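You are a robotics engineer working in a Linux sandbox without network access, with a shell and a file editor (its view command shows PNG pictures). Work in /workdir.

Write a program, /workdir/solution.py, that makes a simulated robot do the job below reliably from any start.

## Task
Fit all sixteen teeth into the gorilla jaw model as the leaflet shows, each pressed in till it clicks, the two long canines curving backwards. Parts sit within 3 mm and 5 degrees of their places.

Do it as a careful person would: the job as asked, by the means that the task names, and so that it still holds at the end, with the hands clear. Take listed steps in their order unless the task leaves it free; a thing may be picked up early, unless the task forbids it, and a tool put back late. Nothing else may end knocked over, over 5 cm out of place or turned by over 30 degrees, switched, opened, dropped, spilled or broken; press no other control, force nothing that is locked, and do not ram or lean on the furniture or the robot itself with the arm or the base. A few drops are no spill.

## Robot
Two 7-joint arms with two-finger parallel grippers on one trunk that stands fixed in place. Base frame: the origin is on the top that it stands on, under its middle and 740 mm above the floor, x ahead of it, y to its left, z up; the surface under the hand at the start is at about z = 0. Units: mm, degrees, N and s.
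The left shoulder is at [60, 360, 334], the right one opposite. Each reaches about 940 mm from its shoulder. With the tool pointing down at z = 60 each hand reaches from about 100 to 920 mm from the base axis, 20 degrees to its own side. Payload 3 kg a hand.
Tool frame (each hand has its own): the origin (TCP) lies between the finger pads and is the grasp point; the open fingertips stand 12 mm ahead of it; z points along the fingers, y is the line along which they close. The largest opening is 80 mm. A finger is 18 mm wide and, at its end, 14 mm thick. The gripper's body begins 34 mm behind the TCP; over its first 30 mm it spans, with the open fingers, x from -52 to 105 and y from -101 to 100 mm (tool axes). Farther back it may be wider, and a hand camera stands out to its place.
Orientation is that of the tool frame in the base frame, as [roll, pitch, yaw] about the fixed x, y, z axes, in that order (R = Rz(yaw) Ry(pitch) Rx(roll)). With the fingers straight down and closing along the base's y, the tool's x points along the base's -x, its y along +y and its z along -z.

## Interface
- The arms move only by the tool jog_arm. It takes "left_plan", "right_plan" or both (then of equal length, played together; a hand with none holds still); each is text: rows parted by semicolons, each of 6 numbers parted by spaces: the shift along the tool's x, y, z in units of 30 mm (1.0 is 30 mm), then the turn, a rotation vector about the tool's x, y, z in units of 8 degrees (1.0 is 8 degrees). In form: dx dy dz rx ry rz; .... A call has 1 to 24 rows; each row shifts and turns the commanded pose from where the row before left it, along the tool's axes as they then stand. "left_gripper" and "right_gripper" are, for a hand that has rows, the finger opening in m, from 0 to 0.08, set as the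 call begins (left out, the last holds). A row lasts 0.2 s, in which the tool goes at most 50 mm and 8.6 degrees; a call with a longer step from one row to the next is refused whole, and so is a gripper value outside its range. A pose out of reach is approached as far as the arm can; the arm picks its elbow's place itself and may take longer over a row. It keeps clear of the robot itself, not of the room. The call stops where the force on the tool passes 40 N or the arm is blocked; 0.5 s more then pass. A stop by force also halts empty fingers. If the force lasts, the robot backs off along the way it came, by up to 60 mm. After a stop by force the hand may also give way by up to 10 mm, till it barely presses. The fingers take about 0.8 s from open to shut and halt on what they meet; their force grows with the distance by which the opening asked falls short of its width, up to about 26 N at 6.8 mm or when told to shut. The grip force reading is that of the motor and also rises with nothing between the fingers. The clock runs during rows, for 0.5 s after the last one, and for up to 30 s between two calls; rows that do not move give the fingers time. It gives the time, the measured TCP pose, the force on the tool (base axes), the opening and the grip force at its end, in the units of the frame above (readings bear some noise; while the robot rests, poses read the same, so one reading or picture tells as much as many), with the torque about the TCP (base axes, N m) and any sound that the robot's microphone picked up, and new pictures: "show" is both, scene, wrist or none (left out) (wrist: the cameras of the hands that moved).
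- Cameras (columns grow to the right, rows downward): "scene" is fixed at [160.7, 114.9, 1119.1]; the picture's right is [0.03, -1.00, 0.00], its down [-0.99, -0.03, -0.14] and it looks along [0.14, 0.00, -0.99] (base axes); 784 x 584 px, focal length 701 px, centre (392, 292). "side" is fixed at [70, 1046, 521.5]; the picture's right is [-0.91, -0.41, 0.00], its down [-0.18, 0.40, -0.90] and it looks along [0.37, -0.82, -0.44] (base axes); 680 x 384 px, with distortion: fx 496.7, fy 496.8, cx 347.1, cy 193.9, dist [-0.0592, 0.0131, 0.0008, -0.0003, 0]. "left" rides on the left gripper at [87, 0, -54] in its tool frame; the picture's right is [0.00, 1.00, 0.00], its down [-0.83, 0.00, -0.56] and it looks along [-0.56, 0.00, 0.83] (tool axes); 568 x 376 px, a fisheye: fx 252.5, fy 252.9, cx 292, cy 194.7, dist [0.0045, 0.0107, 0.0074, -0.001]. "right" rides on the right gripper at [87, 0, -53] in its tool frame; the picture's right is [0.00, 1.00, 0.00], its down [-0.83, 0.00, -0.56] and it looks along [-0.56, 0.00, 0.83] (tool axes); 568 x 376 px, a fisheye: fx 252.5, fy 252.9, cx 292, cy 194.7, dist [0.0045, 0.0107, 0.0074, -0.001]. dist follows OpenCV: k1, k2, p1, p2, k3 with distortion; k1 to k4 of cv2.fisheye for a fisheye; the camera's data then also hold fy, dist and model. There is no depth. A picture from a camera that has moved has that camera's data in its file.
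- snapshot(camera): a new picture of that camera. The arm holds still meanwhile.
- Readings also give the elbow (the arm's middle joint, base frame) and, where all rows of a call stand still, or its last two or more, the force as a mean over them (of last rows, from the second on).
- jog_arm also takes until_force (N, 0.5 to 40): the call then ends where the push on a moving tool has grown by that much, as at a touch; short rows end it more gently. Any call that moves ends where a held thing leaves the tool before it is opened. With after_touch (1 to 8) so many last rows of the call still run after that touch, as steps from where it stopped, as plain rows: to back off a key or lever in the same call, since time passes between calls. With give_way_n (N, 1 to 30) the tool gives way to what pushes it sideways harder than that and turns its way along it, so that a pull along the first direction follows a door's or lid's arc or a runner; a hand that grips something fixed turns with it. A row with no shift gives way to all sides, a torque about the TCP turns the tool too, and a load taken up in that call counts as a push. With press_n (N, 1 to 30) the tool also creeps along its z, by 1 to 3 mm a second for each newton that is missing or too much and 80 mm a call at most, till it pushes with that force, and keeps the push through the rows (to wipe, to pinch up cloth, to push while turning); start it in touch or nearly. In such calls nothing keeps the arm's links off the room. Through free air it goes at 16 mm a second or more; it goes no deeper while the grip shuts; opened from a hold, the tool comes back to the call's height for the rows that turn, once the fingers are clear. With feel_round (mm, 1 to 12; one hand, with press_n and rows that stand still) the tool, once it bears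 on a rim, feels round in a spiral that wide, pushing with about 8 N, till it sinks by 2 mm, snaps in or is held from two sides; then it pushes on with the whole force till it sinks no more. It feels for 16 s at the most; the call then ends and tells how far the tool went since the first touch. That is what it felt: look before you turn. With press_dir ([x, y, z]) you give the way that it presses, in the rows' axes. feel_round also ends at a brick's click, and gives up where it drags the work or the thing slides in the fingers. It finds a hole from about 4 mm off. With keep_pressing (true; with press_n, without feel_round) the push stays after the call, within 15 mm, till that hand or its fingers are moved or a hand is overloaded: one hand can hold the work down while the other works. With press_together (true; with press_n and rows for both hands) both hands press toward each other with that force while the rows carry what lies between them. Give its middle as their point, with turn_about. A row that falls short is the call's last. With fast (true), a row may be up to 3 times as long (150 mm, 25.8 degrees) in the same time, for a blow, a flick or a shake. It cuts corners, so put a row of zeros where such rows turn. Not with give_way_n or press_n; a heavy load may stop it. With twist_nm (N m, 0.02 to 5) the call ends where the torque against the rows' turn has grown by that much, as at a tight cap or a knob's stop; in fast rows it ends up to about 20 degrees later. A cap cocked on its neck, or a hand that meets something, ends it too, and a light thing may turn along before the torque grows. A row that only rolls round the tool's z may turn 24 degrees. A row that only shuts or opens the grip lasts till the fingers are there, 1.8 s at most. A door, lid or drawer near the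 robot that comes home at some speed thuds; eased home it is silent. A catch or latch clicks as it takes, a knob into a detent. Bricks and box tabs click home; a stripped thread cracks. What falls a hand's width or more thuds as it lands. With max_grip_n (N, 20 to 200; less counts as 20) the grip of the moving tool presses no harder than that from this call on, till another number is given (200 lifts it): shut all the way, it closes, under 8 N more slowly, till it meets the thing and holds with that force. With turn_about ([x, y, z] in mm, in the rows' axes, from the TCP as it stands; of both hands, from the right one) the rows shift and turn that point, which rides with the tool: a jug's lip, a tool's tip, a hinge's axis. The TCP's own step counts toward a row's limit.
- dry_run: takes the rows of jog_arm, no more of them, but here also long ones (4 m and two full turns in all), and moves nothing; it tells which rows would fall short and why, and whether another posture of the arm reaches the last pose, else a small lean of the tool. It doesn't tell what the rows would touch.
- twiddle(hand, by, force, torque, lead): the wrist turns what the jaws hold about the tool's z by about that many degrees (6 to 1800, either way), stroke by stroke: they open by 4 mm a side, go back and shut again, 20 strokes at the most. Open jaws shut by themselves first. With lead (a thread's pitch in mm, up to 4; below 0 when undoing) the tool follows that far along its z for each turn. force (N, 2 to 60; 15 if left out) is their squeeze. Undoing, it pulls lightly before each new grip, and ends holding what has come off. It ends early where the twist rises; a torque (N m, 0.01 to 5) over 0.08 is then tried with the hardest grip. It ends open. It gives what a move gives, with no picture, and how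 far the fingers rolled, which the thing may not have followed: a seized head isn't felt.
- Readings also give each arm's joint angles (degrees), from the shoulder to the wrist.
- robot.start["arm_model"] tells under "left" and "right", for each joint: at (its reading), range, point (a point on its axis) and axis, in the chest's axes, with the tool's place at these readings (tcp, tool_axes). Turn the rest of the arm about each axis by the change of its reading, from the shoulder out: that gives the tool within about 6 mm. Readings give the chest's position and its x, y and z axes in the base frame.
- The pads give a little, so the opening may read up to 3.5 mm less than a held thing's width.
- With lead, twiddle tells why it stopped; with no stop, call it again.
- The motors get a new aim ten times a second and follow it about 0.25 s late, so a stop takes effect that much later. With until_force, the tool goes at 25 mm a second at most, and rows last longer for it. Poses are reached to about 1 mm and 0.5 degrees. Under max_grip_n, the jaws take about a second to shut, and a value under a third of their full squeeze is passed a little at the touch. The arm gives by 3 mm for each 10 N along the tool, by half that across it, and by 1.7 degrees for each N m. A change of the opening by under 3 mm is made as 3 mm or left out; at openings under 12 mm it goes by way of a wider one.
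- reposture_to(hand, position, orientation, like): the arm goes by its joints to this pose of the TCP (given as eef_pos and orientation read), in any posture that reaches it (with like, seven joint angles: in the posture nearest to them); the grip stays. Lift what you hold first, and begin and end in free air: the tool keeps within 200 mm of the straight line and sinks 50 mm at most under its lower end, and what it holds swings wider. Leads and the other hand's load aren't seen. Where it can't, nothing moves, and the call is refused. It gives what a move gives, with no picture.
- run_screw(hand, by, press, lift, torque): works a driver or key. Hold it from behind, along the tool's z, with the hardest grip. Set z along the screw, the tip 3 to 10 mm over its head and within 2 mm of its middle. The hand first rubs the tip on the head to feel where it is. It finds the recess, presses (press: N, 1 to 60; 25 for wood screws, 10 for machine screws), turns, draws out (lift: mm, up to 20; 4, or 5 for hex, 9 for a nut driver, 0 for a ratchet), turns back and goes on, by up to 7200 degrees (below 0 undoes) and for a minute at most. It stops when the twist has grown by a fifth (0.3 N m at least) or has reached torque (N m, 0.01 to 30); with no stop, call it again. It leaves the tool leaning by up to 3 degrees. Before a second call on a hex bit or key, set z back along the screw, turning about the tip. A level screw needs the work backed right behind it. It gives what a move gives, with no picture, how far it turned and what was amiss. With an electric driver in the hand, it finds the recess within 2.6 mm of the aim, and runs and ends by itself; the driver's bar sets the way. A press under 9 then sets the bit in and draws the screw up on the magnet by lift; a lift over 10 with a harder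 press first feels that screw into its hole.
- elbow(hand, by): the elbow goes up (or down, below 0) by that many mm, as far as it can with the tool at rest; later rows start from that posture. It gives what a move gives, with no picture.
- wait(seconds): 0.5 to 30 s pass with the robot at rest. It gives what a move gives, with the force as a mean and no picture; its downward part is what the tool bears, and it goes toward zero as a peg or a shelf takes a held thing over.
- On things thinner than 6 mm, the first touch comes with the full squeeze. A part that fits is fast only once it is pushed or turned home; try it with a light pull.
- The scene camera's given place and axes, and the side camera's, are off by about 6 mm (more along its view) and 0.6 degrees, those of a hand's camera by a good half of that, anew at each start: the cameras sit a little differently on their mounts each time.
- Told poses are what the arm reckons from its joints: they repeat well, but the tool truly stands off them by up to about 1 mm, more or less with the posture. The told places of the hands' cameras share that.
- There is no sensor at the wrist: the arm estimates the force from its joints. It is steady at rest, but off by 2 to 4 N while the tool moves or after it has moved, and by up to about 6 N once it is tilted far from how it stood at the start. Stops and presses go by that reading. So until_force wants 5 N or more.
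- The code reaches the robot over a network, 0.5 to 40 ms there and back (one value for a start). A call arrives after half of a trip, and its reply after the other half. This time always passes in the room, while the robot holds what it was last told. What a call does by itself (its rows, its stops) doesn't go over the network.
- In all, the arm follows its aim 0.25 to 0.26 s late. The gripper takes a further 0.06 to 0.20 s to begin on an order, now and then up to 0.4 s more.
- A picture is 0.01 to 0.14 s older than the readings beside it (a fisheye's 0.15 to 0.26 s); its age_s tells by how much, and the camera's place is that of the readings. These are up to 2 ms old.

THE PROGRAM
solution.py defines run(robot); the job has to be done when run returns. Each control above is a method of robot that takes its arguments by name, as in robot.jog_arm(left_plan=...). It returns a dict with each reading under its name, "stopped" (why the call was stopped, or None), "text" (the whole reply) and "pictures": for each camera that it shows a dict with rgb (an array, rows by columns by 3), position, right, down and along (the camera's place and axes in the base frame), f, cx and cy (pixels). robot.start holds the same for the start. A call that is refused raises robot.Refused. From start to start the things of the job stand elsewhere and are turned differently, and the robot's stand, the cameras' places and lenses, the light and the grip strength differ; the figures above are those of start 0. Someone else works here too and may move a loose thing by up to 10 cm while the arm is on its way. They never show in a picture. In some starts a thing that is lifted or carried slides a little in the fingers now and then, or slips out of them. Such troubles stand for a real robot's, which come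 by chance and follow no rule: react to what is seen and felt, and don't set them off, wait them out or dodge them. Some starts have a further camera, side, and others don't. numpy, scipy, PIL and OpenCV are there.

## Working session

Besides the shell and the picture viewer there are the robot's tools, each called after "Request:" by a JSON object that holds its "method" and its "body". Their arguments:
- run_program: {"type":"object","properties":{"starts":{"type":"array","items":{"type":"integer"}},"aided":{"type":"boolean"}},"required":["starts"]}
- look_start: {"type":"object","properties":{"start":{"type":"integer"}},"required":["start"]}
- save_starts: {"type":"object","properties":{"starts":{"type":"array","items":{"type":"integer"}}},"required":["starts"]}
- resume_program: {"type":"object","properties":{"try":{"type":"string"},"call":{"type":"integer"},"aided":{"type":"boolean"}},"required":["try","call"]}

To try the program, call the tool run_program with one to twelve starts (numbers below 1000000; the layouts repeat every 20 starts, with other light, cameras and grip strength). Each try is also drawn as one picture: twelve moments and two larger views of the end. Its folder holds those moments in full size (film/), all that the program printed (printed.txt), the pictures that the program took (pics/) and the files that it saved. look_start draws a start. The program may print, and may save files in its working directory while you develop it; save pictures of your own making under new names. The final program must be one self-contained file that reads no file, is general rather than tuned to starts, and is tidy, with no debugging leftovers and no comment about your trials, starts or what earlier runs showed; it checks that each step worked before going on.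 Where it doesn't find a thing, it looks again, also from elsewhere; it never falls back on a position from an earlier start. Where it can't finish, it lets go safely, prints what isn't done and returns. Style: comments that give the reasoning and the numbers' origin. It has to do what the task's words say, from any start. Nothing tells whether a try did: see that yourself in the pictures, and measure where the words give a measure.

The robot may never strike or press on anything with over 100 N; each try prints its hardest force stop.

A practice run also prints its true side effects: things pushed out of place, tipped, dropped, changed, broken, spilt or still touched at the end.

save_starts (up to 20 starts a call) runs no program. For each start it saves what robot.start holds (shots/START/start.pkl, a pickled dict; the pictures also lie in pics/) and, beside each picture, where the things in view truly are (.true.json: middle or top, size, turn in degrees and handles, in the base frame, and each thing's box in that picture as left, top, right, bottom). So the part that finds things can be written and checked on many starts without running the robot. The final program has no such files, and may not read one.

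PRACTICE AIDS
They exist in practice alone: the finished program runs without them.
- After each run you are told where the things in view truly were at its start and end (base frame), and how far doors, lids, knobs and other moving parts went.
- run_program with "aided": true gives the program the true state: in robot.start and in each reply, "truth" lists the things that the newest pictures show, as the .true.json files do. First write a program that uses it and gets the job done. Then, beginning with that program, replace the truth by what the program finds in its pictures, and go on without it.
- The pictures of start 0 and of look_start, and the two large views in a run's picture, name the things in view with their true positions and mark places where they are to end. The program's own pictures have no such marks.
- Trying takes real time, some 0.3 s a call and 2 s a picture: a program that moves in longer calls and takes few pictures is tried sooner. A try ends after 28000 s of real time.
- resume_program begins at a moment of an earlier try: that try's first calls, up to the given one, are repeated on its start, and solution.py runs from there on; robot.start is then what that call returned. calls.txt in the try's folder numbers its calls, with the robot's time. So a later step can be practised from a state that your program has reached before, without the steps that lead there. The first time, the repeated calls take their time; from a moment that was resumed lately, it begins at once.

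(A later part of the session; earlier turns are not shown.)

```bash
cd /workdir; cat src/c_view.py
```

```text
# ---------------------------------------------------------------- pictures

# Colours as log(R/G), log(B/G) and log brightness, each less the mat's own: that
# takes out the light and the camera's cast. Mean and spread of each material.
PALETTE = {
    "mat": ((0, 0, -.1), (.03, .035, .3)),
    "rack": ((-.13, .33, -.25), (.07, .06, .3)),
    "gum": ((.65, .14, 0), (.15, .07, .3)),
    "dark": ((.12, .15, -1.1), (.15, .15, .35)),
    "grey": ((.16, .15, .1), (.03, .025, .35)),
    "ivory": ((.18, .07, .25), (.035, .04, .3)),
    "root": ((.28, -.16, .05), (.05, .08, .3)),
    "yellow": ((.33, -.55, -.1), (.06, .2, .3)),
    "green": ((-.22, -.2, -.4), (.12, .08, .3)),
    "blue": ((-.3, .5, -.5), (.1, .1, .3)),
    "red": ((.8, -.02, -.4), (.2, .08, .3)),
}
TIPS = ("yellow", "green", "blue", "red")
LABELS = ("none", "under", "ivory", "root") + TIPS


def classify(rgb):
    """For each material, how likely each pixel is to show it."""
    logs = np.log(cv2.GaussianBlur(rgb, (0, 0), .6) + 8)  # the 8 quiets the grain of dark pixels
    features = np.dstack([logs[..., 0] - logs[..., 1], logs[..., 2] - logs[..., 1], logs.mean(-1)])
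    sample = features[::4, ::4].reshape(-1, 3)
    sample = sample[(sample[:, 0] < -.02) & (sample[:, 1] < -.02) & (sample[:, 2] > 3.7)]  # greenish and lit
    if len(sample) < 100:
        raise Setback("the picture shows next to nothing of the mat")
    mat = np.median(sample, 0)
    for _ in range(3):
        mat = np.median(sample[np.argsort(length(sample[:, :2] - mat[:2]))[:len(sample) // 2]], 0)
    odds = {}
    for name, (mean, spread) in PALETTE.items():
        off = (features - np.float32(mat + mean)) / np.float32(spread)
        odds[name] = (1 + np.einsum("ijk,ijk->ij", off, off) / 5) ** -4 / np.float32(np.prod(spread))  # long-tailed
    total = sum(odds.values())
    return {name: value / total for name, value in odds.items()}


def sample(image, uv):
    uv = uv.astype(np.float32)
    return cv2.remap(image, uv[..., 0], uv[..., 1], cv2.INTER_LINEAR)


def blocked(eye, points, solids):
    """Which points lie behind or inside the solids, each a pose and boxes in its frame."""
    hit = np.zeros(len(points), bool)
    for R, p, boxes in solids:
        start = (eye - p) @ R
        shares = (boxes[:, :, None] - start) / ((points - eye) @ R + 1e-9)
        enter, leave = shares.min(1).max(-1), shares.max(1).min(-1)
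        hit |= ((enter < leave) & (enter < .99) & (leave > 0)).any(0)
    return hit


class View:
    """A picture with its camera. mount is the camera's shift and turn from its told place."""

    def __init__(self, picture, mount=np.zeros(6)):
        self.rgb = picture["rgb"].astype(np.float32)
        self.told_p = np.array(picture["position"], float)
        self.told_R = Rotation.from_matrix(np.c_[picture["right"], picture["down"], picture["along"]]).as_matrix()
        self.focal = np.array([picture["f"], picture.get("fy", picture["f"])])
        self.centre = np.array([picture["cx"], picture["cy"]])
        self.fisheye = np.r_[picture["dist"][::-1], 1] if picture.get("model") == "fisheye" else None
        self.remount(mount)
        self.shows = shows = classify(self.rgb)
        self.hand = []  # the hand's own solids, where it is in the picture
        # What a pixel says for (above 0) or against each label of a drawn tooth. Another tooth
        # colour counts little against it, for blur mixes them, and so does a rack, which may hide it.
        tips = sum(shows[name] for name in TIPS)
        base = .7 * (shows["ivory"] + shows["root"] + shows["rack"] + shows["grey"]) - 1
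        self.evidence = np.dstack([0 * base, 0 * base] + [base + .7 * tips + 1.3 * shows[n] for n in LABELS[2:4]]
                                  + [base - 2 * tips + 6 * shows[n] for n in TIPS])

    def remount(self, mount):
        self.R, self.p = self.told_R @ turn(mount[3:]), self.told_p + self.told_R @ mount[:3]

    def project(self, points):
        local = (points - self.p) @ self.R
        if self.fisheye is None:
            return local[..., :2] / local[..., 2:] * self.focal + self.centre
        radius = length(local[..., :2]) + 1e-9
        angle = np.arctan2(radius, local[..., 2])
        scale = angle * np.polyval(self.fisheye, angle * angle) / radius
        return local[..., :2] * scale[..., None] * self.focal + self.centre

    def ray(self, uv):
        flat = (uv - self.centre) / self.focal
        radius = length(flat)[..., None] + 1e-9
        angle = np.arctan(radius) if self.fisheye is None else radius
        for _ in range(0 if self.fisheye is None else 6):
            angle = radius / np.polyval(self.fisheye, angle * angle)
        return np.concatenate([flat / radius * np.sin(angle), np.cos(angle)], -1) @ self.R.T

    def on_level(self, uv, z):
        ray = self.ray(uv)
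        return self.p + ray * (z - self.p[2]) / np.minimum(ray[..., 2:], -1e-3)

    def sight(self, points):
        """Pixels per mm."""
        return self.focal[0] / length(points - self.p)

    def frames(self, points, margin=6):
        uv, (height, width) = self.project(points), self.rgb.shape[:2]
        inside = ((uv > margin) & (uv < np.array([width, height]) - margin)).all(-1)
        if self.fisheye is not None:  # the image circle's rim, and the hand's body at the bottom
            inside &= (length(uv - self.centre) < 275 - margin) & (uv[..., 1] < .9 * height - margin)
        return inside

    def slopes(self, points, normals):
        """How far each point's pixel goes along its normal for a step along x, y and z."""
        return ((self.project(points[:, None] + .01 * np.eye(3)) - self.project(points)[:, None])
                * normals[:, None]).sum(-1) / .01

    def scan(self, image, uv, normals, reach):
        """The image along short lines across an edge, in quarter pixels, with 3 px extra each end."""
        return sample(image, uv[:, None] + np.arange(-4 * reach - 12, 4 * reach + 13)[:, None] / 4 * normals[:, None])


def peaks(strength, gate):
    """On each scan line, the offset (px) and strength of the best step that the gate lets pass."""
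    rows, middle = np.arange(len(strength)), strength.shape[1] // 2
    best = (strength * gate)[:, 12:-12].argmax(1) + 12
    for _ in range(4):  # the gate only picks the step; its place is the strength's own peak
        best = best + np.sign(strength[rows, best + 1] - strength[rows, best - 1]).astype(int) * (
            np.maximum(strength[rows, best + 1], strength[rows, best - 1]) > strength[rows, best])
    before, top, after = (strength[rows, best + i] for i in (-1, 0, 1))
    fine = np.clip((before - after) / np.minimum(2 * (before - 2 * top + after), -1e-6), -1, 1)
    return (best - middle + fine) / 4, np.where(top >= np.maximum(before, after), top * gate[rows, best], 0)


def steps_in(profile):
    """Change per pixel along scan lines."""
    return 4 * ndimage.gaussian_filter1d(profile, 2.5, axis=1, order=1)


def edge_weight(off, reach):
    """Edges are good to about half a pixel; those far off are likely something else's."""
    return 4 / (1 + (off / (.25 * reach)) ** 2)


# ---------------------------------------------------------------- finding teeth

def draw(shape, uv, eye_z, size):
    """Labels of a tooth whose vertices fall on uv, far pieces first, and each piece's outline."""
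    order = (shape.tip, "root", "ivory") if eye_z > 0 else (
        (shape.tip, "ivory", "under", "root") if eye_z > shape.vertices[0, 2] else ("ivory", "under", "root", shape.tip))
    image, hulls = np.zeros(size[::-1], np.uint8), []
    for depth, name in enumerate(order):
        for colour, first, last in zip(shape.colours, shape.starts, shape.starts[1:]):
            if colour == name:
                hull = cv2.convexHull(uv[first:last].astype(np.float32), returnPoints=False)[:, 0] + first
                cv2.fillConvexPoly(image, np.round(uv[hull] * 16).astype(np.int32), LABELS.index(name), shift=4)
                hulls.append((hull, LABELS.index(name), [0] + [LABELS.index(n) for n in order[:depth]]))
    return image, hulls


class Sketch:
    """A tooth as a view would show it, drawn three times as fine as the picture."""

    def __init__(self, view, tooth):
        self.view, self.tooth = view, tooth
        self.points = tooth.shape.vertices @ tooth.R.T + tooth.p
        self.uv = view.project(self.points)
        self.corner = np.floor(self.uv.min(0)) - 4
        size = (3 * (self.uv.max(0) - self.corner + 4)).astype(int)
        self.image, self.hulls = draw(tooth.shape, 3 * (self.uv - self.corner), (view.p - tooth.p) @ tooth.R[:, 2], size)

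    def pixels(self):
        """Rows, columns and labels of the picture's pixels that it covers."""
        rows, columns = np.nonzero(self.image[::3, ::3])
        labels = self.image[3 * rows, 3 * columns]
        rows, columns = rows + int(self.corner[1]), columns + int(self.corner[0])
        keep = (rows >= 0) & (rows < self.view.rgb.shape[0]) & (columns >= 0) & (columns < self.view.rgb.shape[1])
        return rows[keep], columns[keep], labels[keep]

    def support(self, evidence):
        """The evidence for it, summed (in square mm) and as a mean."""
        values = evidence[self.pixels()]
        return values.sum() / self.view.sight(self.tooth.p) ** 2, values.sum() / max(len(values), 1)

    def edges(self, reach, solids):
        """Points on its visible borders, their normals, the way to the picture's edge, and if there is one."""
        def label_at(uv):
            return self.image[tuple(np.round(3 * (uv - self.corner)).astype(int).T[::-1])]

        found = []
        for hull, label, behind in self.hulls:
            sides = self.uv[np.roll(hull, -1)] - self.uv[hull]
            run = np.cumsum(length(sides))
            marks = np.arange(1, run[-1], 2.5)
            i = np.searchsorted(run, marks)
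            share = 1 - (run[i] - marks)[:, None] / length(sides[i])[:, None]
            uv, normals = self.uv[hull[i]] + share * sides[i], unit(sides[i])[:, ::-1] * (1, -1)
            seen = ((label_at(uv - .8 * normals) == label) & np.isin(label_at(uv + .5 * normals), behind)
                    & (label_at(uv + 2 * normals) != label) & (label > 1))
            points = self.points[hull[i]] * (1 - share) + self.points[np.roll(hull, -1)[i]] * share
            found.append((points[seen], normals[seen], np.full(seen.sum(), label)))
        points, normals, labels = map(np.concatenate, zip(*found))
        view = self.view
        seen = view.frames(points, 3) & ~blocked(view.p, points, solids)
        points, normals, labels = points[seen], normals[seen], labels[seen]
        if not len(points):
            return points, normals, np.zeros(0), np.zeros(0, bool)
        uv = view.project(points)
        colour = view.scan(view.rgb, uv, normals, reach)
        grey = colour.mean(-1, keepdims=True)  # hue counts more: shadows change only the grey
        strength = length(steps_in(np.concatenate([grey, 2.5 * (colour - grey)], -1)))
        own = np.zeros_like(strength)
        for label in set(labels):
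            these = labels == label
            own[these] = view.scan(view.shows[LABELS[label]], uv[these], normals[these], reach)
        # A true border has the piece's colour 2 px inside and something else 2 px outside.
        off, strength = peaks(strength, (.3 + np.roll(own, 8, 1)) * (1.3 - np.roll(own, -8, 1)) / 1.69)
        return points, normals, off, strength > 1.5


def fit_tooth(views, guess, spread, solids=(), axes=np.eye(3), reaches=(5, 4, 3, 2, 2)):
    """Move a tooth till its outline lies on the pictures' edges.

    spread tells how far it may be from the guess, along and about the axes.
    Returns the tooth and the share of its outline that has an edge within a pixel.
    """
    tooth, frame = guess, np.kron(np.eye(2), axes)
    prior = frame @ np.diag(1 / np.square(spread)) @ frame.T
    for reach in reaches:
        H = prior.copy()
        g = prior @ np.r_[guess.middle - tooth.middle, turn_of(guess.R @ tooth.R.T)]
        met = []
        for view in views:
            points, normals, off, found = Sketch(view, tooth).edges(reach, solids)
            slopes = view.slopes(points, normals)
            J = np.hstack([slopes, np.radians(np.cross(points - tooth.middle, slopes))])
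            # Neighbouring points err alike, so four of them count as one.
            weight = found * edge_weight(off, reach) / 4
            H += J.T @ (J * weight[:, None])
            g += J.T @ (weight * off)
            met.append((found & (abs(off) < 1)).sum() / max(len(off), 15))
        change = np.linalg.solve(H, g)
        R = turn(change[3:])
        tooth = tooth.moved(R, tooth.middle - R @ tooth.middle + change[:3])
    tooth.sight = float(max(view.sight(tooth.p) for view in views))
    return tooth, min(met)


class Finder:
    """Finds lying teeth by comparing the picture with drawings of every way that they can lie."""
    CELL, SIDE, SHIFT = 2., 41, 6  # drawings of 41 cells of 2 mm hold a canine; they slide 6 cells each way
    LYING = (8, 8, .8, 5, 5, 20)   # only its place on the floor and its heading are open

    def __init__(self):
        self.poses, self.banks = [], {}
        for kind, shape in SHAPES.items():
            for (tilt, roll), heading in itertools.product(shape.rests, range(0, 360, 15)):
                R = rz(heading) @ rx(tilt) @ rz(roll)
                p = -shape.waist * R[:, 2] * (1, 1, 0) - (shape.vertices @ R[2]).min() * UP
                self.poses.append(Tooth(kind, R, p))

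    def bank(self, slope):
        """The drawings as seen along +y, looking down by slope."""
        if slope not in self.banks:
            axes, images = rx(-90 - slope), []
            for tooth in self.poses:
                uv = (tooth.shape.vertices @ tooth.R.T + tooth.p - tooth.middle) @ axes[:, :2] / self.CELL
                images.append(draw(tooth.shape, uv + self.SIDE // 2, -axes[:, 2] @ tooth.R[:, 2], (self.SIDE,) * 2)[0])
            self.banks[slope] = (np.array(images)[:, None] == np.arange(2, len(LABELS))[:, None, None]).reshape(
                len(images), -1).astype(np.float32)
        return self.banks[slope]

    def guesses(self, view, evidence, pixel, floor):
        """The drawings that best explain the picture round a pixel, as teeth on that floor."""
        ray = view.ray(pixel)
        facing, slope = rz(bearing(ray) - 90), np.degrees(np.arcsin(-ray[2]))
        axes = (facing @ rx(-90 - slope))[:, :2]
        cells = np.arange(-(self.SIDE // 2) - self.SHIFT, self.SIDE // 2 + self.SHIFT + 1) * self.CELL
        plane = view.on_level(pixel, floor + 12) + np.dstack(np.meshgrid(cells, cells)) @ axes.T
        uv = view.project(plane)
        patch = np.array([sample(np.ascontiguousarray(evidence[..., i]), uv) for i in range(2, len(LABELS))])
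        windows = np.lib.stride_tricks.sliding_window_view(patch, (self.SIDE, self.SIDE), (1, 2))
        count = 2 * self.SHIFT + 1
        scores = windows.transpose(1, 2, 0, 3, 4).reshape(count * count, -1) @ self.bank(15 * round(slope / 15)).T
        picked = []
        for i in np.argsort(-scores.max(0)):
            tooth = self.poses[i]
            if len(picked) == 5 or scores[:, i].max() < .6 * scores.max():
                break
            # A few unlike ones: no more than three of a kind, and none that only differs by a step in heading.
            alike = [t for t in picked if t.kind == tooth.kind]
            if len(alike) < 3 and all(length(turn_of(facing @ tooth.R @ t.R.T)) > 32 for t in alike):
                row, column = np.array(divmod(scores[:, i].argmax(), count)) + self.SIDE // 2
                middle = view.on_level(uv[row, column], floor + tooth.middle[2])
                picked.append(tooth.moved(facing, middle - tooth.middle))
                picked[-1].floor = floor
        return picked

    def find(self, view, world, allowed):
        """The teeth in a view, and points for what looks like tooth but fits none.

        allowed tells which points to care about.
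        """
        evidence, teeth, strays = view.evidence.copy(), [], []
        left = view.shows["ivory"] > .5
        pixels = np.argwhere(left)[:, ::-1]
        points = view.on_level(pixels, 12)
        left[left] = allowed(points) & view.frames(points) & ~blocked(view.p, points, view.hand + world.pale_solids())
        for _ in range(30):
            # Begin at the thickest patch of ivory; even an incisor on its side is 10 mm wide.
            depth = cv2.distanceTransform(left.astype(np.uint8), cv2.DIST_L2, 3)
            pixel = np.array(np.unravel_index(depth.argmax(), depth.shape)[::-1])
            sight = view.sight(view.on_level(pixel, 12))
            if depth.max() < max(2.5, 3 * sight):
                break
            options = [(guess, self.LYING) for floor in world.floors(view, pixel)
                       for guess in self.guesses(view, evidence, pixel.astype(float), floor)]
            options += [(guess, STANDING) for guess in world.standing(view, pixel)]
            best, best_score = None, 0
            for guess, spread in options:
                tooth, met = fit_tooth([view], guess, spread, world.solids() + view.hand, reaches=(4, 3, 2, 2))
                total, mean = Sketch(view, tooth).support(evidence)
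                if mean > .35 and met > .4 and total * met > best_score and world.has_room(tooth):
                    best, best_score, tooth.note = tooth, total * met, (mean, met)
            done = np.zeros(left.shape, np.uint8)
            cv2.circle(done, pixel.tolist(), int(depth.max()) + 1, 1, -1)
            if best is None:
                strays.append(np.r_[view.on_level(pixel, 14), depth.max() / sight + 4])
            else:
                teeth.append(best)
                rows, columns, _ = Sketch(view, best).pixels()
                evidence[rows, columns] = np.minimum(evidence[rows, columns], -.2)
                done[rows, columns] = 1
            left &= cv2.dilate(done, np.ones((3, 3))) == 0
        return teeth, strays


STANDING = (1, 1, .7, 4, 4, 5)  # the play of a tooth in its hole
```

```bash
cd /workdir; cat src/d_fix.py
```

```text
# ---------------------------------------------------------------- finding the jaw, the racks and the leaflet

class Leaflet(Fixture):
    """An A3 board. Origin in the middle of its foot; it leans back along x by 30 degrees or a little more."""
    HALF = np.array([0, 215])
    FACE = grid(np.linspace(0, 300, 21), np.linspace(-215, 215, 30)) @ [[.5, 0, .866], [0, 1, 0]]


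def inside(xy, low, high, margin=0):
    return ((xy > np.array(low)[:2] - margin) & (xy < np.array(high)[:2] + margin)).all(-1)


def stencils(sort):
    """What to expect from above: rows of height, materials, and weights for points round the origin."""
    def solid(blocks, rim):
        return lambda xy: (2 * np.any([inside(xy, *b) for b in blocks], 0)
                           - 1. * np.any([inside(xy, *b, rim) for b in blocks], 0))

    if sort is Rack:
        top = solid(Rack.BLOCKS, 15)
        return [(Rack.TOP, ["rack"], lambda xy: top(xy) - 4 * (abs(xy[..., None, :] - Rack.PLACES).max(-1) < 6).any(-1))]
    if sort is Jaw:
        gums, sockets = solid(Jaw.BLOCKS[1:4], 12), np.array([(hole.x, hole.y) for hole in Jaw.SOCKETS])
        return [(Jaw.TOP, ["gum", "ivory"], lambda xy: gums(xy) * (abs(xy[..., None, :] - sockets).max(-1) > 10).all(-1)),
                (Jaw.PLATE, ["dark"], lambda xy: .5 * solid(Jaw.BLOCKS[:1], 15)(xy) * ~inside(xy, (-70, -115), (70, 130)))]
    return [(0, ["grey", "ivory", "dark", "root", "gum"],
             lambda xy: 2 * inside(xy, (0, -212), (80, 212)) - 1. * inside(xy, (-40, -260), (80, 260)))]


def search(view, sort, centre, reach, yaws, cell):
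    """Slide a fixture's stencils over the picture: its yaw, place and the share of a perfect match."""
    size = int((length(sort.HALF) + (60 if sort is Leaflet else 15)) / cell)
    near = np.dstack(np.meshgrid(*[np.arange(-size, size + 1) * cell] * 2))
    far = np.dstack(np.meshgrid(*[np.arange(-size - int(r / cell), size + int(r / cell) + 1) * cell + c
                                  for r, c in zip(reach, centre)]))
    layers = []
    for height, names, weights in stencils(sort):
        points = np.dstack([far, np.full(far.shape[:2], height)])
        shown = sample(sum(view.shows[name] for name in names), view.project(points))
        layers.append((np.float32((2 * shown - 1) * view.frames(points)), np.float32(weights(near))))
    perfect, best = sum(abs(stencil).sum() for _, stencil in layers), (-np.inf,)
    for yaw in yaws:
        spin = cv2.getRotationMatrix2D((size, size), -float(yaw), 1)
        score = sum(cv2.matchTemplate(image, cv2.warpAffine(stencil, spin, stencil.shape), cv2.TM_CCORR)
                    for image, stencil in layers)
        row, column = np.unravel_index(score.argmax(), score.shape)
        best = max(best, (score.max() / perfect, yaw, *far[row + size, column + size]))
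    return best[1], np.array([best[2], best[3], 0]), best[0]


def border(x, y, half, z, count, share):
    """Points on the straight middles of a rectangle's sides, and their outward normals."""
    normals = np.repeat([[1., 0, 0], [-1, 0, 0], [0, 1, 0], [0, -1, 0]], count, 0)
    along = np.tile(np.linspace(-share, share, count), 4)[:, None] * abs(normals[:, [1, 0, 2]])
    return (normals + along) * np.r_[half, 0] + (x, y, z), normals


def hole_border(fixture, hole):
    half = SHAPES[hole.kind].socket + fixture.PLAY
    return border(hole.x, hole.y, half[::-1] if hole.yaw else half, fixture.TOP, 3, .5)


def scan_border(view, fixture, points, normals, mix, reach, solids, far_only=False):
    """The visible ones of these border points, their normals in the picture, and the steps across them.

    mix is the blend of red, green and blue that rises outwards there.
    """
    placed, outward = fixture.place(points), normals @ rz(fixture.yaw).T
    uv = view.project(placed)
    across = unit(view.project(placed + .1 * np.cross(UP, outward)) - uv)[:, ::-1] * (1, -1)
    scale = ((view.project(placed + .1 * outward) - uv) * across).sum(1) / .1
    seen = view.frames(placed) & (abs(scale) > .6) & ~blocked(view.p, placed + UP, solids + view.hand)
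    if far_only:  # a near edge borders on its own side wall and hardly shows
        seen &= ((view.p - placed) * outward).sum(1) < 0
    across = (across * np.sign(scale)[:, None])[seen]
    if not seen.any():
        return points[seen], across, np.zeros((0, 8 * reach + 25))
    return points[seen], across, steps_in(view.scan(view.rgb, uv[seen], across, reach) @ np.float32(mix))


def fixture_edges(view, fixture, holes, reach, solids):
    """Points on a fixture's rims, their normals, the way to the picture's edge, and if there is one."""
    rack = isinstance(fixture, Rack)
    found = [scan_border(view, fixture, *border(0, 0, fixture.HALF - .3, fixture.BLOCKS[0, 1, 2], 14, .9),
                         (.5, .5, -1) if rack else (0, 1, 0), reach, solids, far_only=True)]
    if holes:
        rims = map(np.vstack, zip(*[hole_border(fixture, hole) for hole in holes]))
        found.append(scan_border(view, fixture, *rims, (0, .5, .5) if rack else (1, 0, 0), reach, solids))
    points, normals, strength = map(np.concatenate, zip(*found))
    off, strength = peaks(strength, np.ones_like(strength))
    return fixture.place(points), normals, off, strength > 3


def read_holes(view, rack):
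    """Each hole of a rack is made for one kind of tooth, lengthwise or across: tell them by their size."""
    holes, radii = [], np.arange(2, 16, .25)
    starts, outward = border(0, 0, np.zeros(2), Rack.TOP, 1, 0)
    lines = starts[:, None, None] + outward[:, None, None] * radii[:, None] + np.cross(outward, UP)[
        :, None, None] * np.array([-2, 0, 2])[:, None, None]
    for x, y in Rack.PLACES:
        points = rack.place(lines + (x, y, 0)).reshape(12, -1, 3)
        uv = view.project(points)
        if (not view.frames(points).all() or blocked(view.p, points[:, -1], view.hand).any()
                or sample(view.shows["ivory"], uv).mean() > .1):
            continue  # out of the picture, or a tooth stands in it
        rise = steps_in(sample(view.rgb[..., 2], uv).reshape(4, 3, -1).mean(1))
        half = radii[rise.argmax(1)].reshape(2, 2).mean(1) - Rack.PLAY
        holes.append(min((Hole(kind, x, y, yaw) for kind in ORDER for yaw in (0, 90)),
                         key=lambda hole: length(SHAPES[hole.kind].socket - (half[::-1] if hole.yaw else half))))
        holes[-1].note = half
    return holes


def adjust(views, fixtures, solids, mount=None, reaches=(6, 4, 3, 2, 2)):
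    """Move fixtures till their rims lie on the pictures' edges; given a mount, refine that too.

    fixtures pairs each with its empty holes. Returns the mount and, for each
    fixture and view, how many of its rim points were looked at and how many met.
    """
    first = np.array([[*f.p, f.yaw] for f, _ in fixtures]).ravel()
    count, calibrate = len(first), mount is not None
    # Unknowns: x, y, z and yaw of each fixture, the mount, and for each view the arm's
    # error of about half a mm. The mount's spread is the stated one; a fixture's height is
    # known, but the arm's idea of it is not.
    spread = np.r_[np.tile([20, 20, .3 if calibrate else .7, 10], len(fixtures)),
                   np.array([4, 4, 4, .5, .5, .5]) if calibrate else np.full(6, 1e-3),
                   np.tile([.5, .5, .5, .06, .06, .06] if calibrate else np.full(6, 1e-3), len(views))]
    state = np.zeros(len(spread))
    state[2:count:4] = first[2::4]
    state[count:count + 6] = mount if calibrate else 0
    for reach in reaches:
        H, g, met = np.diag(spread ** -2.), -state / spread ** 2, np.zeros((len(fixtures), len(views), 2))
        for (j, view), (i, (fixture, holes)) in itertools.product(enumerate(views), enumerate(fixtures)):
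            own = slice(count + 6 * j + 6, count + 6 * j + 12)
            if calibrate:
                view.remount(state[count:count + 6] + state[own])
            points, normals, off, found = fixture_edges(view, fixture, holes, reach, solids())
            slopes, J = view.slopes(points, normals), np.zeros((len(points), len(state)))
            J[:, 4 * i:4 * i + 4] = np.c_[slopes, np.radians(np.cross(points - fixture.p, slopes)[:, 2])]
            J[:, count:count + 6] = J[:, own] = -np.c_[slopes @ view.R,
                                                       np.radians(np.cross(points - view.p, slopes)) @ view.R]
            weight = found * edge_weight(off, reach) / 3  # the three points of a side err alike
            H += J.T @ (J * weight[:, None])
            g += J.T @ (weight * off)
            met[i, j] = len(off), (found & (abs(off) < 1)).sum()
        change = np.linalg.solve(H, g)
        state += change
        for (fixture, _), step in zip(fixtures, change[:count].reshape(-1, 4)):
            fixture.p, fixture.yaw = fixture.p + step[:3], fixture.yaw + step[3]
    return state[count:count + 6], met
```

```bash
cd /workdir; cat src/e_arm.py src/f_world.py dev/off.py dev/geo.py dev/mont.py
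```

```text
# ---------------------------------------------------------------- arms

# The hand as boxes in the tool frame, mirrored in y: x from, x to, y from, y to,
# z from, z to, and the berth that each keeps. The sizes are the robot's stated
# ones, with the outline that its cameras show of it. The fingers' y is counted
# from the pad's face.
FINGERS = np.array([[-9, 9, 0, 14.5, -8, 12.5, 1],
                    [-10, 10, 0, 21, -16, -8, 2],
                    [-11, 11, 0, 27, -34, -16, 2]], float)
HAND = np.array([[-20, 20, -102, 102, -110, -34, 3],     # body
                 [-52, -20, -17, 17, -80, -43, 3],       # block opposite the camera
                 [77, 98, -13, 13, -82, -47, 4],         # camera, in two steps
                 [98, 111, -13, 13, -82, -60, 4],
                 [20, 91, -13, 13, -100, -65, 4],        # its stalk
                 [-22, 22, -97, 97, -152, -110, 8],      # button pad and cable
                 [-46, 46, -46, 46, -290, -110, 10]], float)  # last link
CORNERS = np.array(list(itertools.product((0, 1), (2, 3), (4, 5))))
# Balls round the wrist, three places on the forearm and the elbow, berth included.
LINK_SHARES = np.array([0, .25, .5, .75, 1])[:, None]
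LINK_RADII = np.array([80, 100, 100, 90, 105])


def hand_room(obstacles, R, p, gap, backoff=0., load=0.):
    """Least room, beyond its berths, between the hand and the table or the obstacles.

    obstacles has rows of x, y, z, radius. gap is the opening, or the two between
    which the fingers move. backoff adds the way that the hand comes along its z,
    load a block of that half size round the grasp point, for a held tooth.
    """
    boxes = np.vstack([FINGERS + np.array([0, 0, np.min(gap), np.max(gap), 0, 0, 0]) / 2, HAND])
    if load:
        boxes = np.vstack([boxes, [-load, load, -15, 15, -10, load, 0]])
    corners = boxes[:, CORNERS]
    heights = corners[..., 0] * R[2, 0] - abs(corners[..., 1] * R[2, 1]) + corners[..., 2] * R[2, 2]
    room = (p[2] + heights.min(1) - boxes[:, 6]).min()
    local = (obstacles[:, :3] - p) @ R
    near = (abs(local[:, 0] - 30) < 130) & (abs(local[:, 1]) < 150) & (local[:, 2] < 80)
    if near.any():
        x, y, z = local[near].T[..., None]
        dx = np.maximum(np.maximum(boxes[:, 0] - x, x - boxes[:, 1]), 0)
        dy = np.maximum(np.maximum(boxes[:, 2] - abs(y), abs(y) - boxes[:, 3]), 0)
        dz = np.maximum(np.maximum(boxes[:, 4] - backoff - z, z - boxes[:, 5]), 0)
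        apart = np.sqrt(dx * dx + dy * dy + dz * dz) - boxes[:, 6]
        room = min(room, (apart.min(1) - obstacles[near, 3]).min())
    return room


def link_room(obstacles, balls):
    """The same for the wrist, the forearm and the elbow."""
    near = obstacles[obstacles[:, 2] + obstacles[:, 3] > (balls[:, 2] - LINK_RADII).min() - 30]
    apart = length(near[:, None, :3] - balls) - LINK_RADII - near[:, 3:]
    return min(apart.min(initial=99), (balls[:, 2] - LINK_RADII).min())


class Arm:
    """One arm: its kinematics, from the model that the robot gives, and its moves."""

    def __init__(self, robot, name, readings):
        self.robot, self.name, self.readings = robot, name, readings
        self.side = 1 if name == "left" else -1
        model = robot.start["arm_model"][name]
        chest_R, chest_p = np.array(readings["chest axes"]).T, np.array(readings["chest position"])
        self.zero = np.array(model["at"])
        self.low, self.high = np.array(model["range"]).T
        self.points = np.array(model["point"]) @ chest_R.T + chest_p
        self.axes = unit(np.array(model["axis"]) @ chest_R.T)
        self.cross = np.array([np.cross(np.eye(3), axis) for axis in self.axes])
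        self.tcp = chest_R @ model["tcp"] + chest_p
        self.tool = Rotation.from_matrix(chest_R @ np.array(model["tool_axes"]).T).as_matrix()
        self.shoulder = self.points[0]
        self.aim = self.pose()
        self.mount = np.zeros(6)  # how the hand camera truly sits, see View

    def read(self, name):
        return np.array(self.readings[f"{self.name}_{name}"], float)

    def pose(self):
        return Rotation.from_euler("xyz", self.read("orientation"), degrees=True).as_matrix(), self.read("eef_pos")

    def chain(self, q):
        """Tool poses, joint points and joint axes for many rows of joint angles."""
        angle = np.radians(q - self.zero)[..., None, None]
        steps = np.eye(3) + np.sin(angle) * self.cross + (1 - np.cos(angle)) * (self.cross @ self.cross)
        R, shift = np.tile(np.eye(3), (len(q), 1, 1)), np.zeros((len(q), 3))
        points, axes = np.empty((2, len(q), 7, 3))
        for i in range(7):
            points[:, i], axes[:, i] = R @ self.points[i] + shift, R @ self.axes[i]
            R = R @ steps[:, i]
            shift = points[:, i] - R @ self.points[i]
        return R @ self.tool, R @ self.tcp + shift, points, axes

    def balls(self, q):
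        points = self.chain(np.atleast_2d(q))[2]
        return points[:, 4:5] + LINK_SHARES * (points[:, 3:4] - points[:, 4:5])

    def strain(self, q):
        """A posture's cost and its slope: joints near their ends, or the elbow swung aside."""
        below, above = np.exp((self.low - q) / 10), np.exp((q - self.high) / 10)
        swing = np.array([0, 0, 1, 0, .3, 0, 0]) / 70 ** 2
        return (4 * (below + above) + swing * q * q).sum(-1), .4 * (above - below) + 2 * swing * q

    def solve(self, R, p):
        """Joint angles and their strain (inf: out of reach) for many tool poses."""
        count = len(p)
        # Three first guesses each: elbow up, and swung to either side.
        q = np.repeat([[0., 0, 0, 130, 0, 50, 0], [-45, 25, 45, 130, -30, 40, 0],
                       [45, 25, -45, 130, 30, 40, 0]], count, 0)
        R, p = np.tile(R, (3, 1, 1)), np.tile(p, (3, 1))
        q[:, 0] -= bearing((p - 200 * R[:, :, 2] - self.shoulder).T)
        rest = self.chain(q)[0].transpose(0, 2, 1) @ R
        roll = -np.degrees(np.arctan2(rest[:, 1, 0] - rest[:, 0, 1], rest[:, 0, 0] + rest[:, 1, 1]))
        middle = (self.low[6] + self.high[6]) / 2
        q[:, 6] = (roll - middle + 180) % 360 - 180 + middle
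        for step in range(30):
            q = np.clip(q, self.low, self.high)
            now_R, now_p, points, axes = self.chain(q)
            error = np.hstack([(p - now_p) / 300, np.cross(now_R, R, axis=1).sum(2) / 2])
            J = np.concatenate([np.cross(axes, now_p[:, None] - points) / 300, axes], 2)
            # The spare joint is spent on easing the strain, save in the last steps.
            ease = np.clip(-12 * self.strain(q)[1], -.15, .15) * (step < 26)
            need = error - (ease[:, None] @ J)[:, 0]
            weights = np.linalg.solve(J.transpose(0, 2, 1) @ J + 1e-3 * np.eye(6), need[..., None])
            change = np.degrees((J @ weights)[..., 0] + ease)
            q = q + change / np.maximum(1, abs(change).max(1, keepdims=True) / 20)
        # The robot's own moves want a few degrees to spare in each joint.
        good = (abs(error).max(1) < 2e-3) & (np.minimum(q - self.low, self.high - q).min(1) > 4)
        good &= (now_R * R).sum((1, 2)) > 2
        strain = np.where(good, self.strain(q)[0], np.inf).reshape(3, count)
        best = strain.argmin(0)
        return q.reshape(3, count, 7)[best, np.arange(count)], strain.min(0)

    def note(self, reply, R, p):
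        """Keep the readings and the commanded pose, from which the next rows start."""
        self.readings.update(reply)
        self.aim = self.pose() if reply["stopped"] else (R, p)
        return reply

    def move(self, R, p, step=30., gap=None, rest=0, **options):
        """Go straight to a pose, by step mm a row; gap sets the fingers as the move begins."""
        from_R, from_p = self.aim
        spin = turn_of(from_R.T @ R)
        count = int(max(length(p - from_p) / step, length(spin) / 6)) + 1
        rows = [np.r_[(from_R @ turn(spin * i / count)).T @ (p - from_p) / 30, spin / 8] / count
                for i in range(count)] + [np.zeros(6)] * rest
        if gap is not None:
            options[f"{self.name}_gripper"] = float(np.clip(gap, 0, 80)) / 1000
        for first in range(0, len(rows), 24):
            plan = ";".join(" ".join(f"{v:.5f}" for v in row) for row in rows[first:first + 24])
            reply = self.note(self.robot.jog_arm(**{f"{self.name}_plan": plan}, **options), R, p)
            if reply["stopped"]:
                break
        return reply

    def shift(self, by, **options):
        return self.move(self.aim[0], self.aim[1] + by, **options)

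    def grip(self, gap):
        self.shift(np.zeros(3), gap=gap, rest=4)  # a second of still rows, for the fingers
        return float(self.read("finger_gap"))

    def swing(self, q, pose=None):
        """Go to joint angles, in pieces so short that the robot's own way is the straight one."""
        start = self.read("joint angles")
        count = int((abs(q - start) / [50, 50, 60, 50, 90, 60, 170]).max()) + 1
        way = start + np.linspace(0, 1, count + 1)[1:, None] * (q - start)
        poses = list(zip(*self.chain(way)[:2]))
        poses[-1] = pose or poses[-1]
        for like, (R, p) in zip(way, poses):
            angles = Rotation.from_matrix(R).as_euler("xyz", degrees=True)
            try:
                reply = self.robot.reposture_to(hand=self.name, position=p.tolist(),
                                                orientation=angles.tolist(), like=like.tolist())
            except self.robot.Refused as refusal:
                raise Setback(f"the {self.name} arm can't go there: {refusal}")
            if self.note(reply, R, p)["stopped"]:
                raise Setback(f"the {self.name} arm was stopped: {reply['stopped']}")


# ---------------------------------------------------------------- what is where

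def padded(points, radius):
    return np.c_[points, np.full(len(points), radius)]


def post(x, y, radius, height):
    return padded(grid([x], [y], np.arange(0, height, 25)), radius)


JAW_SKIN = np.vstack([box_skin(*block, 5) for block in Jaw.BLOCKS])
RACK_SKIN = box_skin(*Rack.BLOCKS[0], 5)
# The scene camera's post, the arms' bases, and the low wall along the table's far edge.
FURNITURE = np.vstack([post(10, 0, 75, 900), post(25, 360, 115, 60), post(25, -360, 115, 60),
                       padded(grid([735, 785, 835, 885], np.arange(-800, 801, 25), [20, 60, 100]), 30)])


class World:
    """What the pictures have shown so far."""

    def __init__(self, jaw, racks, leaflet):
        self.jaw, self.racks, self.leaflet = jaw, racks, leaflet
        self.teeth = []    # loose ones, lying or standing
        self.strays = []   # x, y, z and radius of what may be a tooth but wasn't made out
        self.fitted = []   # sockets whose tooth has clicked
        self.furniture = FURNITURE

    def fitted_teeth(self):
        return [self.jaw.seated(socket) for socket in self.fitted]

    def holder(self, tooth):
        """The fixture and the hole that a tooth stands in, if any."""
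        for fixture in (self.jaw, *self.racks):
            for hole in fixture.holes:
                off = tooth.p - fixture.seated(hole).p
                if length(off[:2]) < 7 and -4 < off[2] < 12 and tooth.tilt < 30:
                    return fixture, hole
        return None, None

    def empty(self, fixture):
        taken = self.fitted + [self.holder(tooth)[1] for tooth in self.teeth]
        return [hole for hole in fixture.holes if hole not in taken]

    def solids(self):
        """What may hide a tooth or a rim, for blocked()."""
        crowns = [(t.R, t.p, np.array([[np.r_[-t.shape.half, 0], np.r_[t.shape.half, 17]]]))
                  for t in self.fitted_teeth()]
        return [(rz(f.yaw), f.p, f.BLOCKS) for f in (self.jaw, *self.racks)] + crowns

    def pale_solids(self):
        """What looks like a loose tooth and isn't: the rami, the gums with their teeth, the leaflet."""
        blocks = Jaw.BLOCKS[1:] + [[-4], [4]]
        fitted = [(t.R, t.p, np.array([[t.shape.vertices.min(0) - 3, t.shape.vertices.max(0) + 3]]))
                  for t in self.fitted_teeth()]
        board = (rz(self.leaflet.yaw) @ ry(30), self.leaflet.p, np.array([[[-8, -230, -20], [200, 230, 320]]]))
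        return [(rz(self.jaw.yaw), self.jaw.p, blocks), board] + fitted

    def floors(self, view, pixel):
        """Heights of what a tooth at this pixel may lie on."""
        raised = [(self.jaw, Jaw.PLATE)] + [(rack, Rack.TOP) for rack in self.racks]
        floors = [top for f, top in raised if f.covers(view.on_level(pixel, top + 12), 5)]
        return floors + [0.] * (not any(f.covers(view.on_level(pixel, top), -25) for f, top in raised))

    def standing(self, view, pixel):
        """Teeth that could stand in a rack hole at this pixel."""
        guesses = []
        for rack in self.racks:
            seen = rack.local(view.on_level(pixel, Rack.TOP + 12))[:2]
            x, y = Rack.PLACES[length(Rack.PLACES - seen).argmin()]
            if length(seen - (x, y)) < 20:
                holes = [h for h in rack.holes if (h.x, h.y) == (x, y)]
                for hole in holes or [Hole(kind, x, y, yaw) for kind in ORDER for yaw in (0, 90)]:
                    guesses += [rack.seated(hole, flip) for flip in ((0, 180) if hole.kind == "canine" else (0,))]
        return guesses

    def has_room(self, tooth):
        """No tooth reaches into a fixture but by its root into a hole, and none floats beside one."""
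        skin = tooth.skin()[(tooth.shape.skin[:, 2] > 0) | (tooth.tilt > 30)]
        for fixture in (self.jaw, *self.racks):
            local = fixture.local(skin)[:, None]
            if ((local > fixture.BLOCKS[:, 0] + 4) & (local < fixture.BLOCKS[:, 1] - 4)).all(-1).any():
                return False
        return not tooth.floor or any(f.covers(tooth.middle, 5) for f in (self.jaw, *self.racks))

    def obstacles(self, without=None):
        """Everything to keep clear of, as rows of x, y, z and radius."""
        teeth = [tooth for tooth in self.teeth + self.fitted_teeth() if tooth is not without]
        return np.vstack([self.furniture, padded(self.leaflet.place(Leaflet.FACE), 12),
                          padded(self.jaw.place(JAW_SKIN), .5), np.reshape(self.strays, (-1, 4))]
                         + [padded(rack.place(RACK_SKIN), .5) for rack in self.racks]
                         + [padded(tooth.skin(), .5) for tooth in teeth])


import pickle,sys,time,json
np.set_printoptions(precision=2,suppress=True,linewidth=200)
sys.path.insert(0,'/workdir/dev'); import geo
def hand_solids(R,p,gap):
    b=FINGERS[:,:6]+np.array([0,0,gap,gap,0,0])/2; b=b.reshape(-1,3,2).transpose(0,2,1)+[[-2,-.01,-2],[2,3,2]]
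    m=b*(1,-1,1); m[:,:,1]=m[:,::-1,1].copy()
    return [(R,p,np.vstack([b,m]))]
def mkview(d,mount=np.zeros(6)):
    v=View(d['pic'],mount); c=d['cam']; v.d=d
    if c!='scene': v.hand=hand_solids(Rotation.from_euler('xyz',d['read'][c+'_orientation'],degrees=True).as_matrix(),np.array(d['read'][c+'_eef_pos']),d['read'][c+'_finger_gap'])
    return v
def setup(L,verbose=True):
    v=mkview(L[0]); j=search(v,Jaw,(400,0),(280,450),range(0,360,3),4)
    rs=[search(v,Rack,(400,j[1][1]+s*330),(280,260),range(0,180,3),4) for s in(1,-1)]
    l=search(v,Leaflet,(580,0),(160,450),range(-20,21,2),5)
    W=World(Jaw(j[0],j[1],Jaw.SOCKETS),[Rack(r[0],r[1],[]) for r in rs],Leaflet(*l[:2],[])); views={}
    for cam,rack in zip(('left','right'),W.racks):
        vs=[mkview(d) for d in L if d['cam']==cam]; views[cam]=vs
        a=search(vs[0],Jaw,W.jaw.p,(36,36),W.jaw.yaw+np.arange(-4,5),1.5); W.jaw.yaw,W.jaw.p=a[:2]
        mount,met=adjust(vs[:3],[(W.jaw,W.jaw.holes)],W.solids,np.zeros(6))
        for v in vs: v.remount(mount)
        b=search(vs[3],Rack,rack.p,(36,36),rack.yaw+np.arange(-4,5),1.5); rack.yaw,rack.p=b[:2]
        adjust(vs[3:4],[(rack,[])],W.solids); rack.holes=read_holes(min(vs[3:5],key=lambda v:length(v.p-rack.p)),rack)
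        m2,met2=adjust(vs[:5],[(W.jaw,W.jaw.holes),(rack,rack.holes)],W.solids,mount,(3,2,2))
        for v in vs: v.remount(m2)
        if verbose:
            print(cam,'scores %.2f %.2f %.2f'%(j[2],a[2],b[2]),'mount',mount,m2-mount,'jaw',W.jaw.p,'%.1f'%W.jaw.yaw,'rack z %.1f'%rack.p[2],'met',(met2[...,1]/(met2[...,0]+1e-9)).ravel())
            print('   ',' '.join((h.kind[0].upper() if h.yaw else h.kind[0])+'%.1f/%.1f'%tuple(h.note) for h in rack.holes))
    return W,views
def overlay(v,teeth,strays=(),sc=1.5):
    im=cv2.resize(v.rgb,None,fx=sc,fy=sc,interpolation=cv2.INTER_CUBIC)
    for t in teeth:
        P,n,off,ok=Sketch(v,t).edges(2,[])
        for u in (v.project(P)+.5)*sc-.5: cv2.circle(im,(int(round(u[0])),int(round(u[1]))),0,(255,0,255),-1)
        u=v.project(t.middle)*sc; cv2.putText(im,t.kind[0],(int(u[0]),int(u[1])),0,.5,(0,0,0),1)
    for s in strays: u=v.project(s[:3])*sc; cv2.circle(im,(int(u[0]),int(u[1])),int(s[3]*v.sight(s[:3])*sc),(255,0,0),1)
    return im
def centre(t): V=t.shape.vertices; return t.p+t.R@((V.max(0)+V.min(0))/2)
import numpy as np, cv2, pickle
from scipy.spatial.transform import Rotation as Rot
np.set_printoptions(precision=3,suppress=True,linewidth=200)
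def rpy(o): return Rot.from_euler('xyz', o, degrees=True).as_matrix()
def rv(v): return Rot.from_rotvec(np.radians(np.asarray(v,float))).as_matrix()
def Rz(a): return rv([0,0,a])
def Ry(a): return rv([0,a,0])
def Rx(a): return rv([a,0,0])
class Cam:
    def __init__(s,pic,corr=None):
        s.pic=pic; s.rgb=pic['rgb']
        s.R0=Rot.from_matrix(np.array([pic['right'],pic['down'],pic['along']]).T).as_matrix(); s.p0=np.array(pic['position'],float)
        s.set(np.zeros(6) if corr is None else corr)
        s.f=np.array([pic['f'],pic.get('fy',pic['f'])]); s.c=np.array([pic['cx'],pic['cy']]); s.k=pic.get('dist'); s.model=pic.get('model')
    def set(s,c):
        s.p=s.p0+s.R0@c[:3]; s.R=s.R0@rv(c[3:6])
    def proj(s,P):
        q=(np.asarray(P,float)-s.p)@s.R
        if s.model=='fisheye':
            r=np.hypot(q[...,0],q[...,1])+1e-9; t=np.arctan2(r,q[...,2]); t2=t*t; k=s.k
            d=t*(1+t2*(k[0]+t2*(k[1]+t2*(k[2]+t2*k[3]))))
            return q[...,:2]*(d/r)[...,None]*s.f+s.c
        return q[...,:2]/q[...,2:]*s.f+s.c
    def ray(s,uv):
        m=(np.asarray(uv,float)-s.c)/s.f
        if s.model=='fisheye':
            d=np.hypot(m[...,0],m[...,1])+1e-9; t=d.copy(); k=s.k
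            for _ in range(8):
                t2=t*t; t=d/(1+t2*(k[0]+t2*(k[1]+t2*(k[2]+t2*k[3]))))
            q=np.concatenate([m*(np.sin(t)/d)[...,None],np.cos(t)[...,None]],-1)
        else:
            q=np.concatenate([m,np.ones(m.shape[:-1]+(1,))],-1); q/=np.linalg.norm(q,axis=-1,keepdims=True)
        return q@s.R.T
    def at(s,uv,z):
        d=s.ray(uv); return s.p+d*((z-s.p[2])/d[...,2])[...,None]
    def ortho(s,o,R,xr,yr,res):
        xs=np.arange(xr[0],xr[1],res); ys=np.arange(yr[0],yr[1],res)
        X,Y=np.meshgrid(xs,ys); P=np.asarray(o)+X[...,None]*R[:,0]+Y[...,None]*R[:,1]
        uv=s.proj(P).astype(np.float32)
        return cv2.remap(s.rgb,uv[...,0],uv[...,1],cv2.INTER_CUBIC)
def save(n,im): cv2.imwrite(n,np.ascontiguousarray(np.clip(im,0,255).astype(np.uint8)[...,::-1]) if im.ndim==3 else np.clip(im,0,255).astype(np.uint8))
def tile(ims,cols):
    H=max(i.shape[0] for i in ims); W=max(i.shape[1] for i in ims)
    rows=(len(ims)+cols-1)//cols
    m=np.zeros((rows*H,cols*W,3),np.uint8)
    for k,i in enumerate(ims): m[k//cols*H:k//cols*H+i.shape[0],k%cols*W:k%cols*W+i.shape[1]]=i if i.ndim==3 else i[...,None]
    return m
import sys, cv2, numpy as np
# mont.py out cols scale files...
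out=sys.argv[1]; cols=int(sys.argv[2]); sc=float(sys.argv[3])
ims=[]
for f in sys.argv[4:]:
    crop=None
    if ':' in f: f,c=f.split(':'); crop=[int(x) for x in c.split(',')]
    im=cv2.imread(f)
    if crop: im=im[crop[1]:crop[3],crop[0]:crop[2]]
    im=cv2.resize(im,None,fx=sc,fy=sc,interpolation=cv2.INTER_CUBIC if sc>1 else cv2.INTER_AREA)
    cv2.putText(im,f.split('/')[-1][:-4],(3,12),0,0.45,(0,255,255),1)
    ims.append(im)
H=max(i.shape[0] for i in ims); W=max(i.shape[1] for i in ims)
rows=(len(ims)+cols-1)//cols
m=np.zeros((rows*H,cols*W,3),np.uint8)
for k,i in enumerate(ims): m[k//cols*H:k//cols*H+i.shape[0],k%cols*W:k%cols*W+i.shape[1]]=i
cv2.imwrite(out,m)
```

View /workdir/start0/pics/000_scene.png

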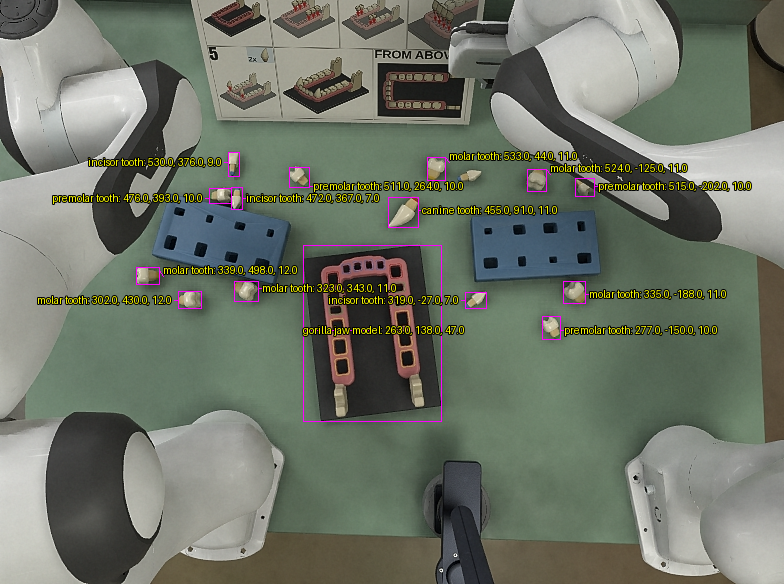

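```bash
cd /workdir; cat dev/e5.py; ls runs/006_start1 runs/006_start1/pics | head -40; python - <<'E'
import pickle
L=pickle.load(open('/workdir/runs/006_start1/log.pkl','rb'))
for d in L: print(d.keys(), d['cam'], d.get('tag'))
print(L[1]['truth'][:3] if 'truth' in L[1] else None)
E
```

```text
import pickle
def looking(target,az,el,dist):
    R=rz(az)@ry(el-55.9)@DOWN
    return R,np.array(target,float)-R@(np.array([87,0,-54.])+dist*np.array([-.56,0,.83]))
def run(robot):
    rd=dict(robot.start); arms=[Arm(robot,n,rd) for n in('left','right')]; log=[]
    def snap(c,tag):
        r=robot.snapshot(camera=c); log.append(dict(cam=c,tag=tag,pic=r['pictures'][c],truth=r.get('truth'),read={k:v for k,v in rd.items() if k not in('pictures','text','arm_model','truth')}))
    def go(a,R,p):
        q,s=a.solve(R[None],p[None])
        if not np.isfinite(s[0]): print('no ik',p); return False
        try: a.swing(q[0],(R,p))
        except Setback as e: print(e); return False
        print(a.name,rd['time_s'],p.round(),(a.pose()[1]-p).round(1),(a.read('joint angles')-q[0]).round()); return True
    for a in arms: a.move(DOWN,np.r_[a.aim[1][:2],380.])
    for a in arms: go(a,DOWN,np.array([380,620.*a.side,330]))
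    snap('scene','scene')
    tr=log[0]['truth']; tr=tr if isinstance(tr,list) else tr['things'] if 'things' in tr else sum(tr.values(),[])
    jaw=[t for t in tr if 'jaw' in t['name']][0]['centre']
    teeth=[np.array(t['centre']) for t in tr if 'tooth' in t['name']]
    for a in arms:
        s=a.side
        for az,el,d in((0,70,230),(-70*s,60,230),(60*s,80,230)):
            if go(a,*looking([jaw[0],jaw[1],50],az,el,d)): snap(a.name,'jaw')
        for x,y in((420,200),(420,430)):
            if go(a,*looking([x,jaw[1]+s*y,10],0,80,290)): snap(a.name,'survey')
        for t in [t for t in teeth if (t[1]-jaw[1])*s>0 and t[0]<490][:3]:
            if go(a,*looking(t,0,80,200)): snap(a.name,'top')
        a.move(a.aim[0],np.r_[a.aim[1][:2],300.]); go(a,DOWN,np.array([380,620.*a.side,330]))
    pickle.dump(log,open('log.pkl','wb'))
runs/006_start1:
calls.txt
film
film.png
log.pkl
pics
printed.txt
solution.py

runs/006_start1/pics:
000_left.json
000_left.png
000_right.json
000_right.png
000_scene.json
000_scene.png
000_side.json
000_side.png
007_scene.json
007_scene.png
010_left.json
010_left.png
013_left.json
013_left.png
015_left.json
015_left.png
017_left.json
017_left.png
020_left.json
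020_left.png
022_left.json
022_left.png
024_left.json
024_left.png
027_left.json
027_left.png
034_right.json
034_right.png
037_right.json
037_right.png
dict_keys(['cam', 'tag', 'pic', 'truth', 'read']) scene scene
dict_keys(['cam', 'tag', 'pic', 'truth', 'read']) left jaw
dict_keys(['cam', 'tag', 'pic', 'truth', 'read']) left jaw
dict_keys(['cam', 'tag', 'pic', 'truth', 'read']) left jaw
dict_keys(['cam', 'tag', 'pic', 'truth', 'read']) left survey
dict_keys(['cam', 'tag', 'pic', 'truth', 'read']) left survey
dict_keys(['cam', 'tag', 'pic', 'truth', 'read']) left top
dict_keys(['cam', 'tag', 'pic', 'truth', 'read']) left top
dict_keys(['cam', 'tag', 'pic', 'truth', 'read']) left top
dict_keys(['cam', 'tag', 'pic', 'truth', 'read']) right jaw
dict_keys(['cam', 'tag', 'pic', 'truth', 'read']) right jaw
dict_keys(['cam', 'tag', 'pic', 'truth', 'read']) right jaw
dict_keys(['cam', 'tag', 'pic', 'truth', 'read']) right survey
dict_keys(['cam', 'tag', 'pic', 'truth', 'read']) right survey
dict_keys(['cam', 'tag', 'pic', 'truth', 'read']) right top
dict_keys(['cam', 'tag', 'pic', 'truth', 'read']) right top
dict_keys(['cam', 'tag', 'pic', 'truth', 'read']) right top
[{'name': 'gorilla jaw model', 'centre': [294.0, -56.0, 47.0], 'size': [190.0, 260.0, 94.0], 'yaw': -103.0, 'tilt': 0, 'foot_top_z': [0.0, 94.0]}, {'name': 'molar tooth', 'centre': [308.0, 107.0, 12.0], 'size': [26.0, 29.0, 34.0], 'yaw': -118.0, 'tilt': 70, 'foot_top_z': [-7.0, 32.0]}, {'name': 'incisor tooth', 'centre': [471.0, -181.0, 9.0], 'size': [16.0, 17.0, 40.0], 'yaw': 32.0, 'tilt': 94, 'foot_top_z': [-2.0, 19.0]}]
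```

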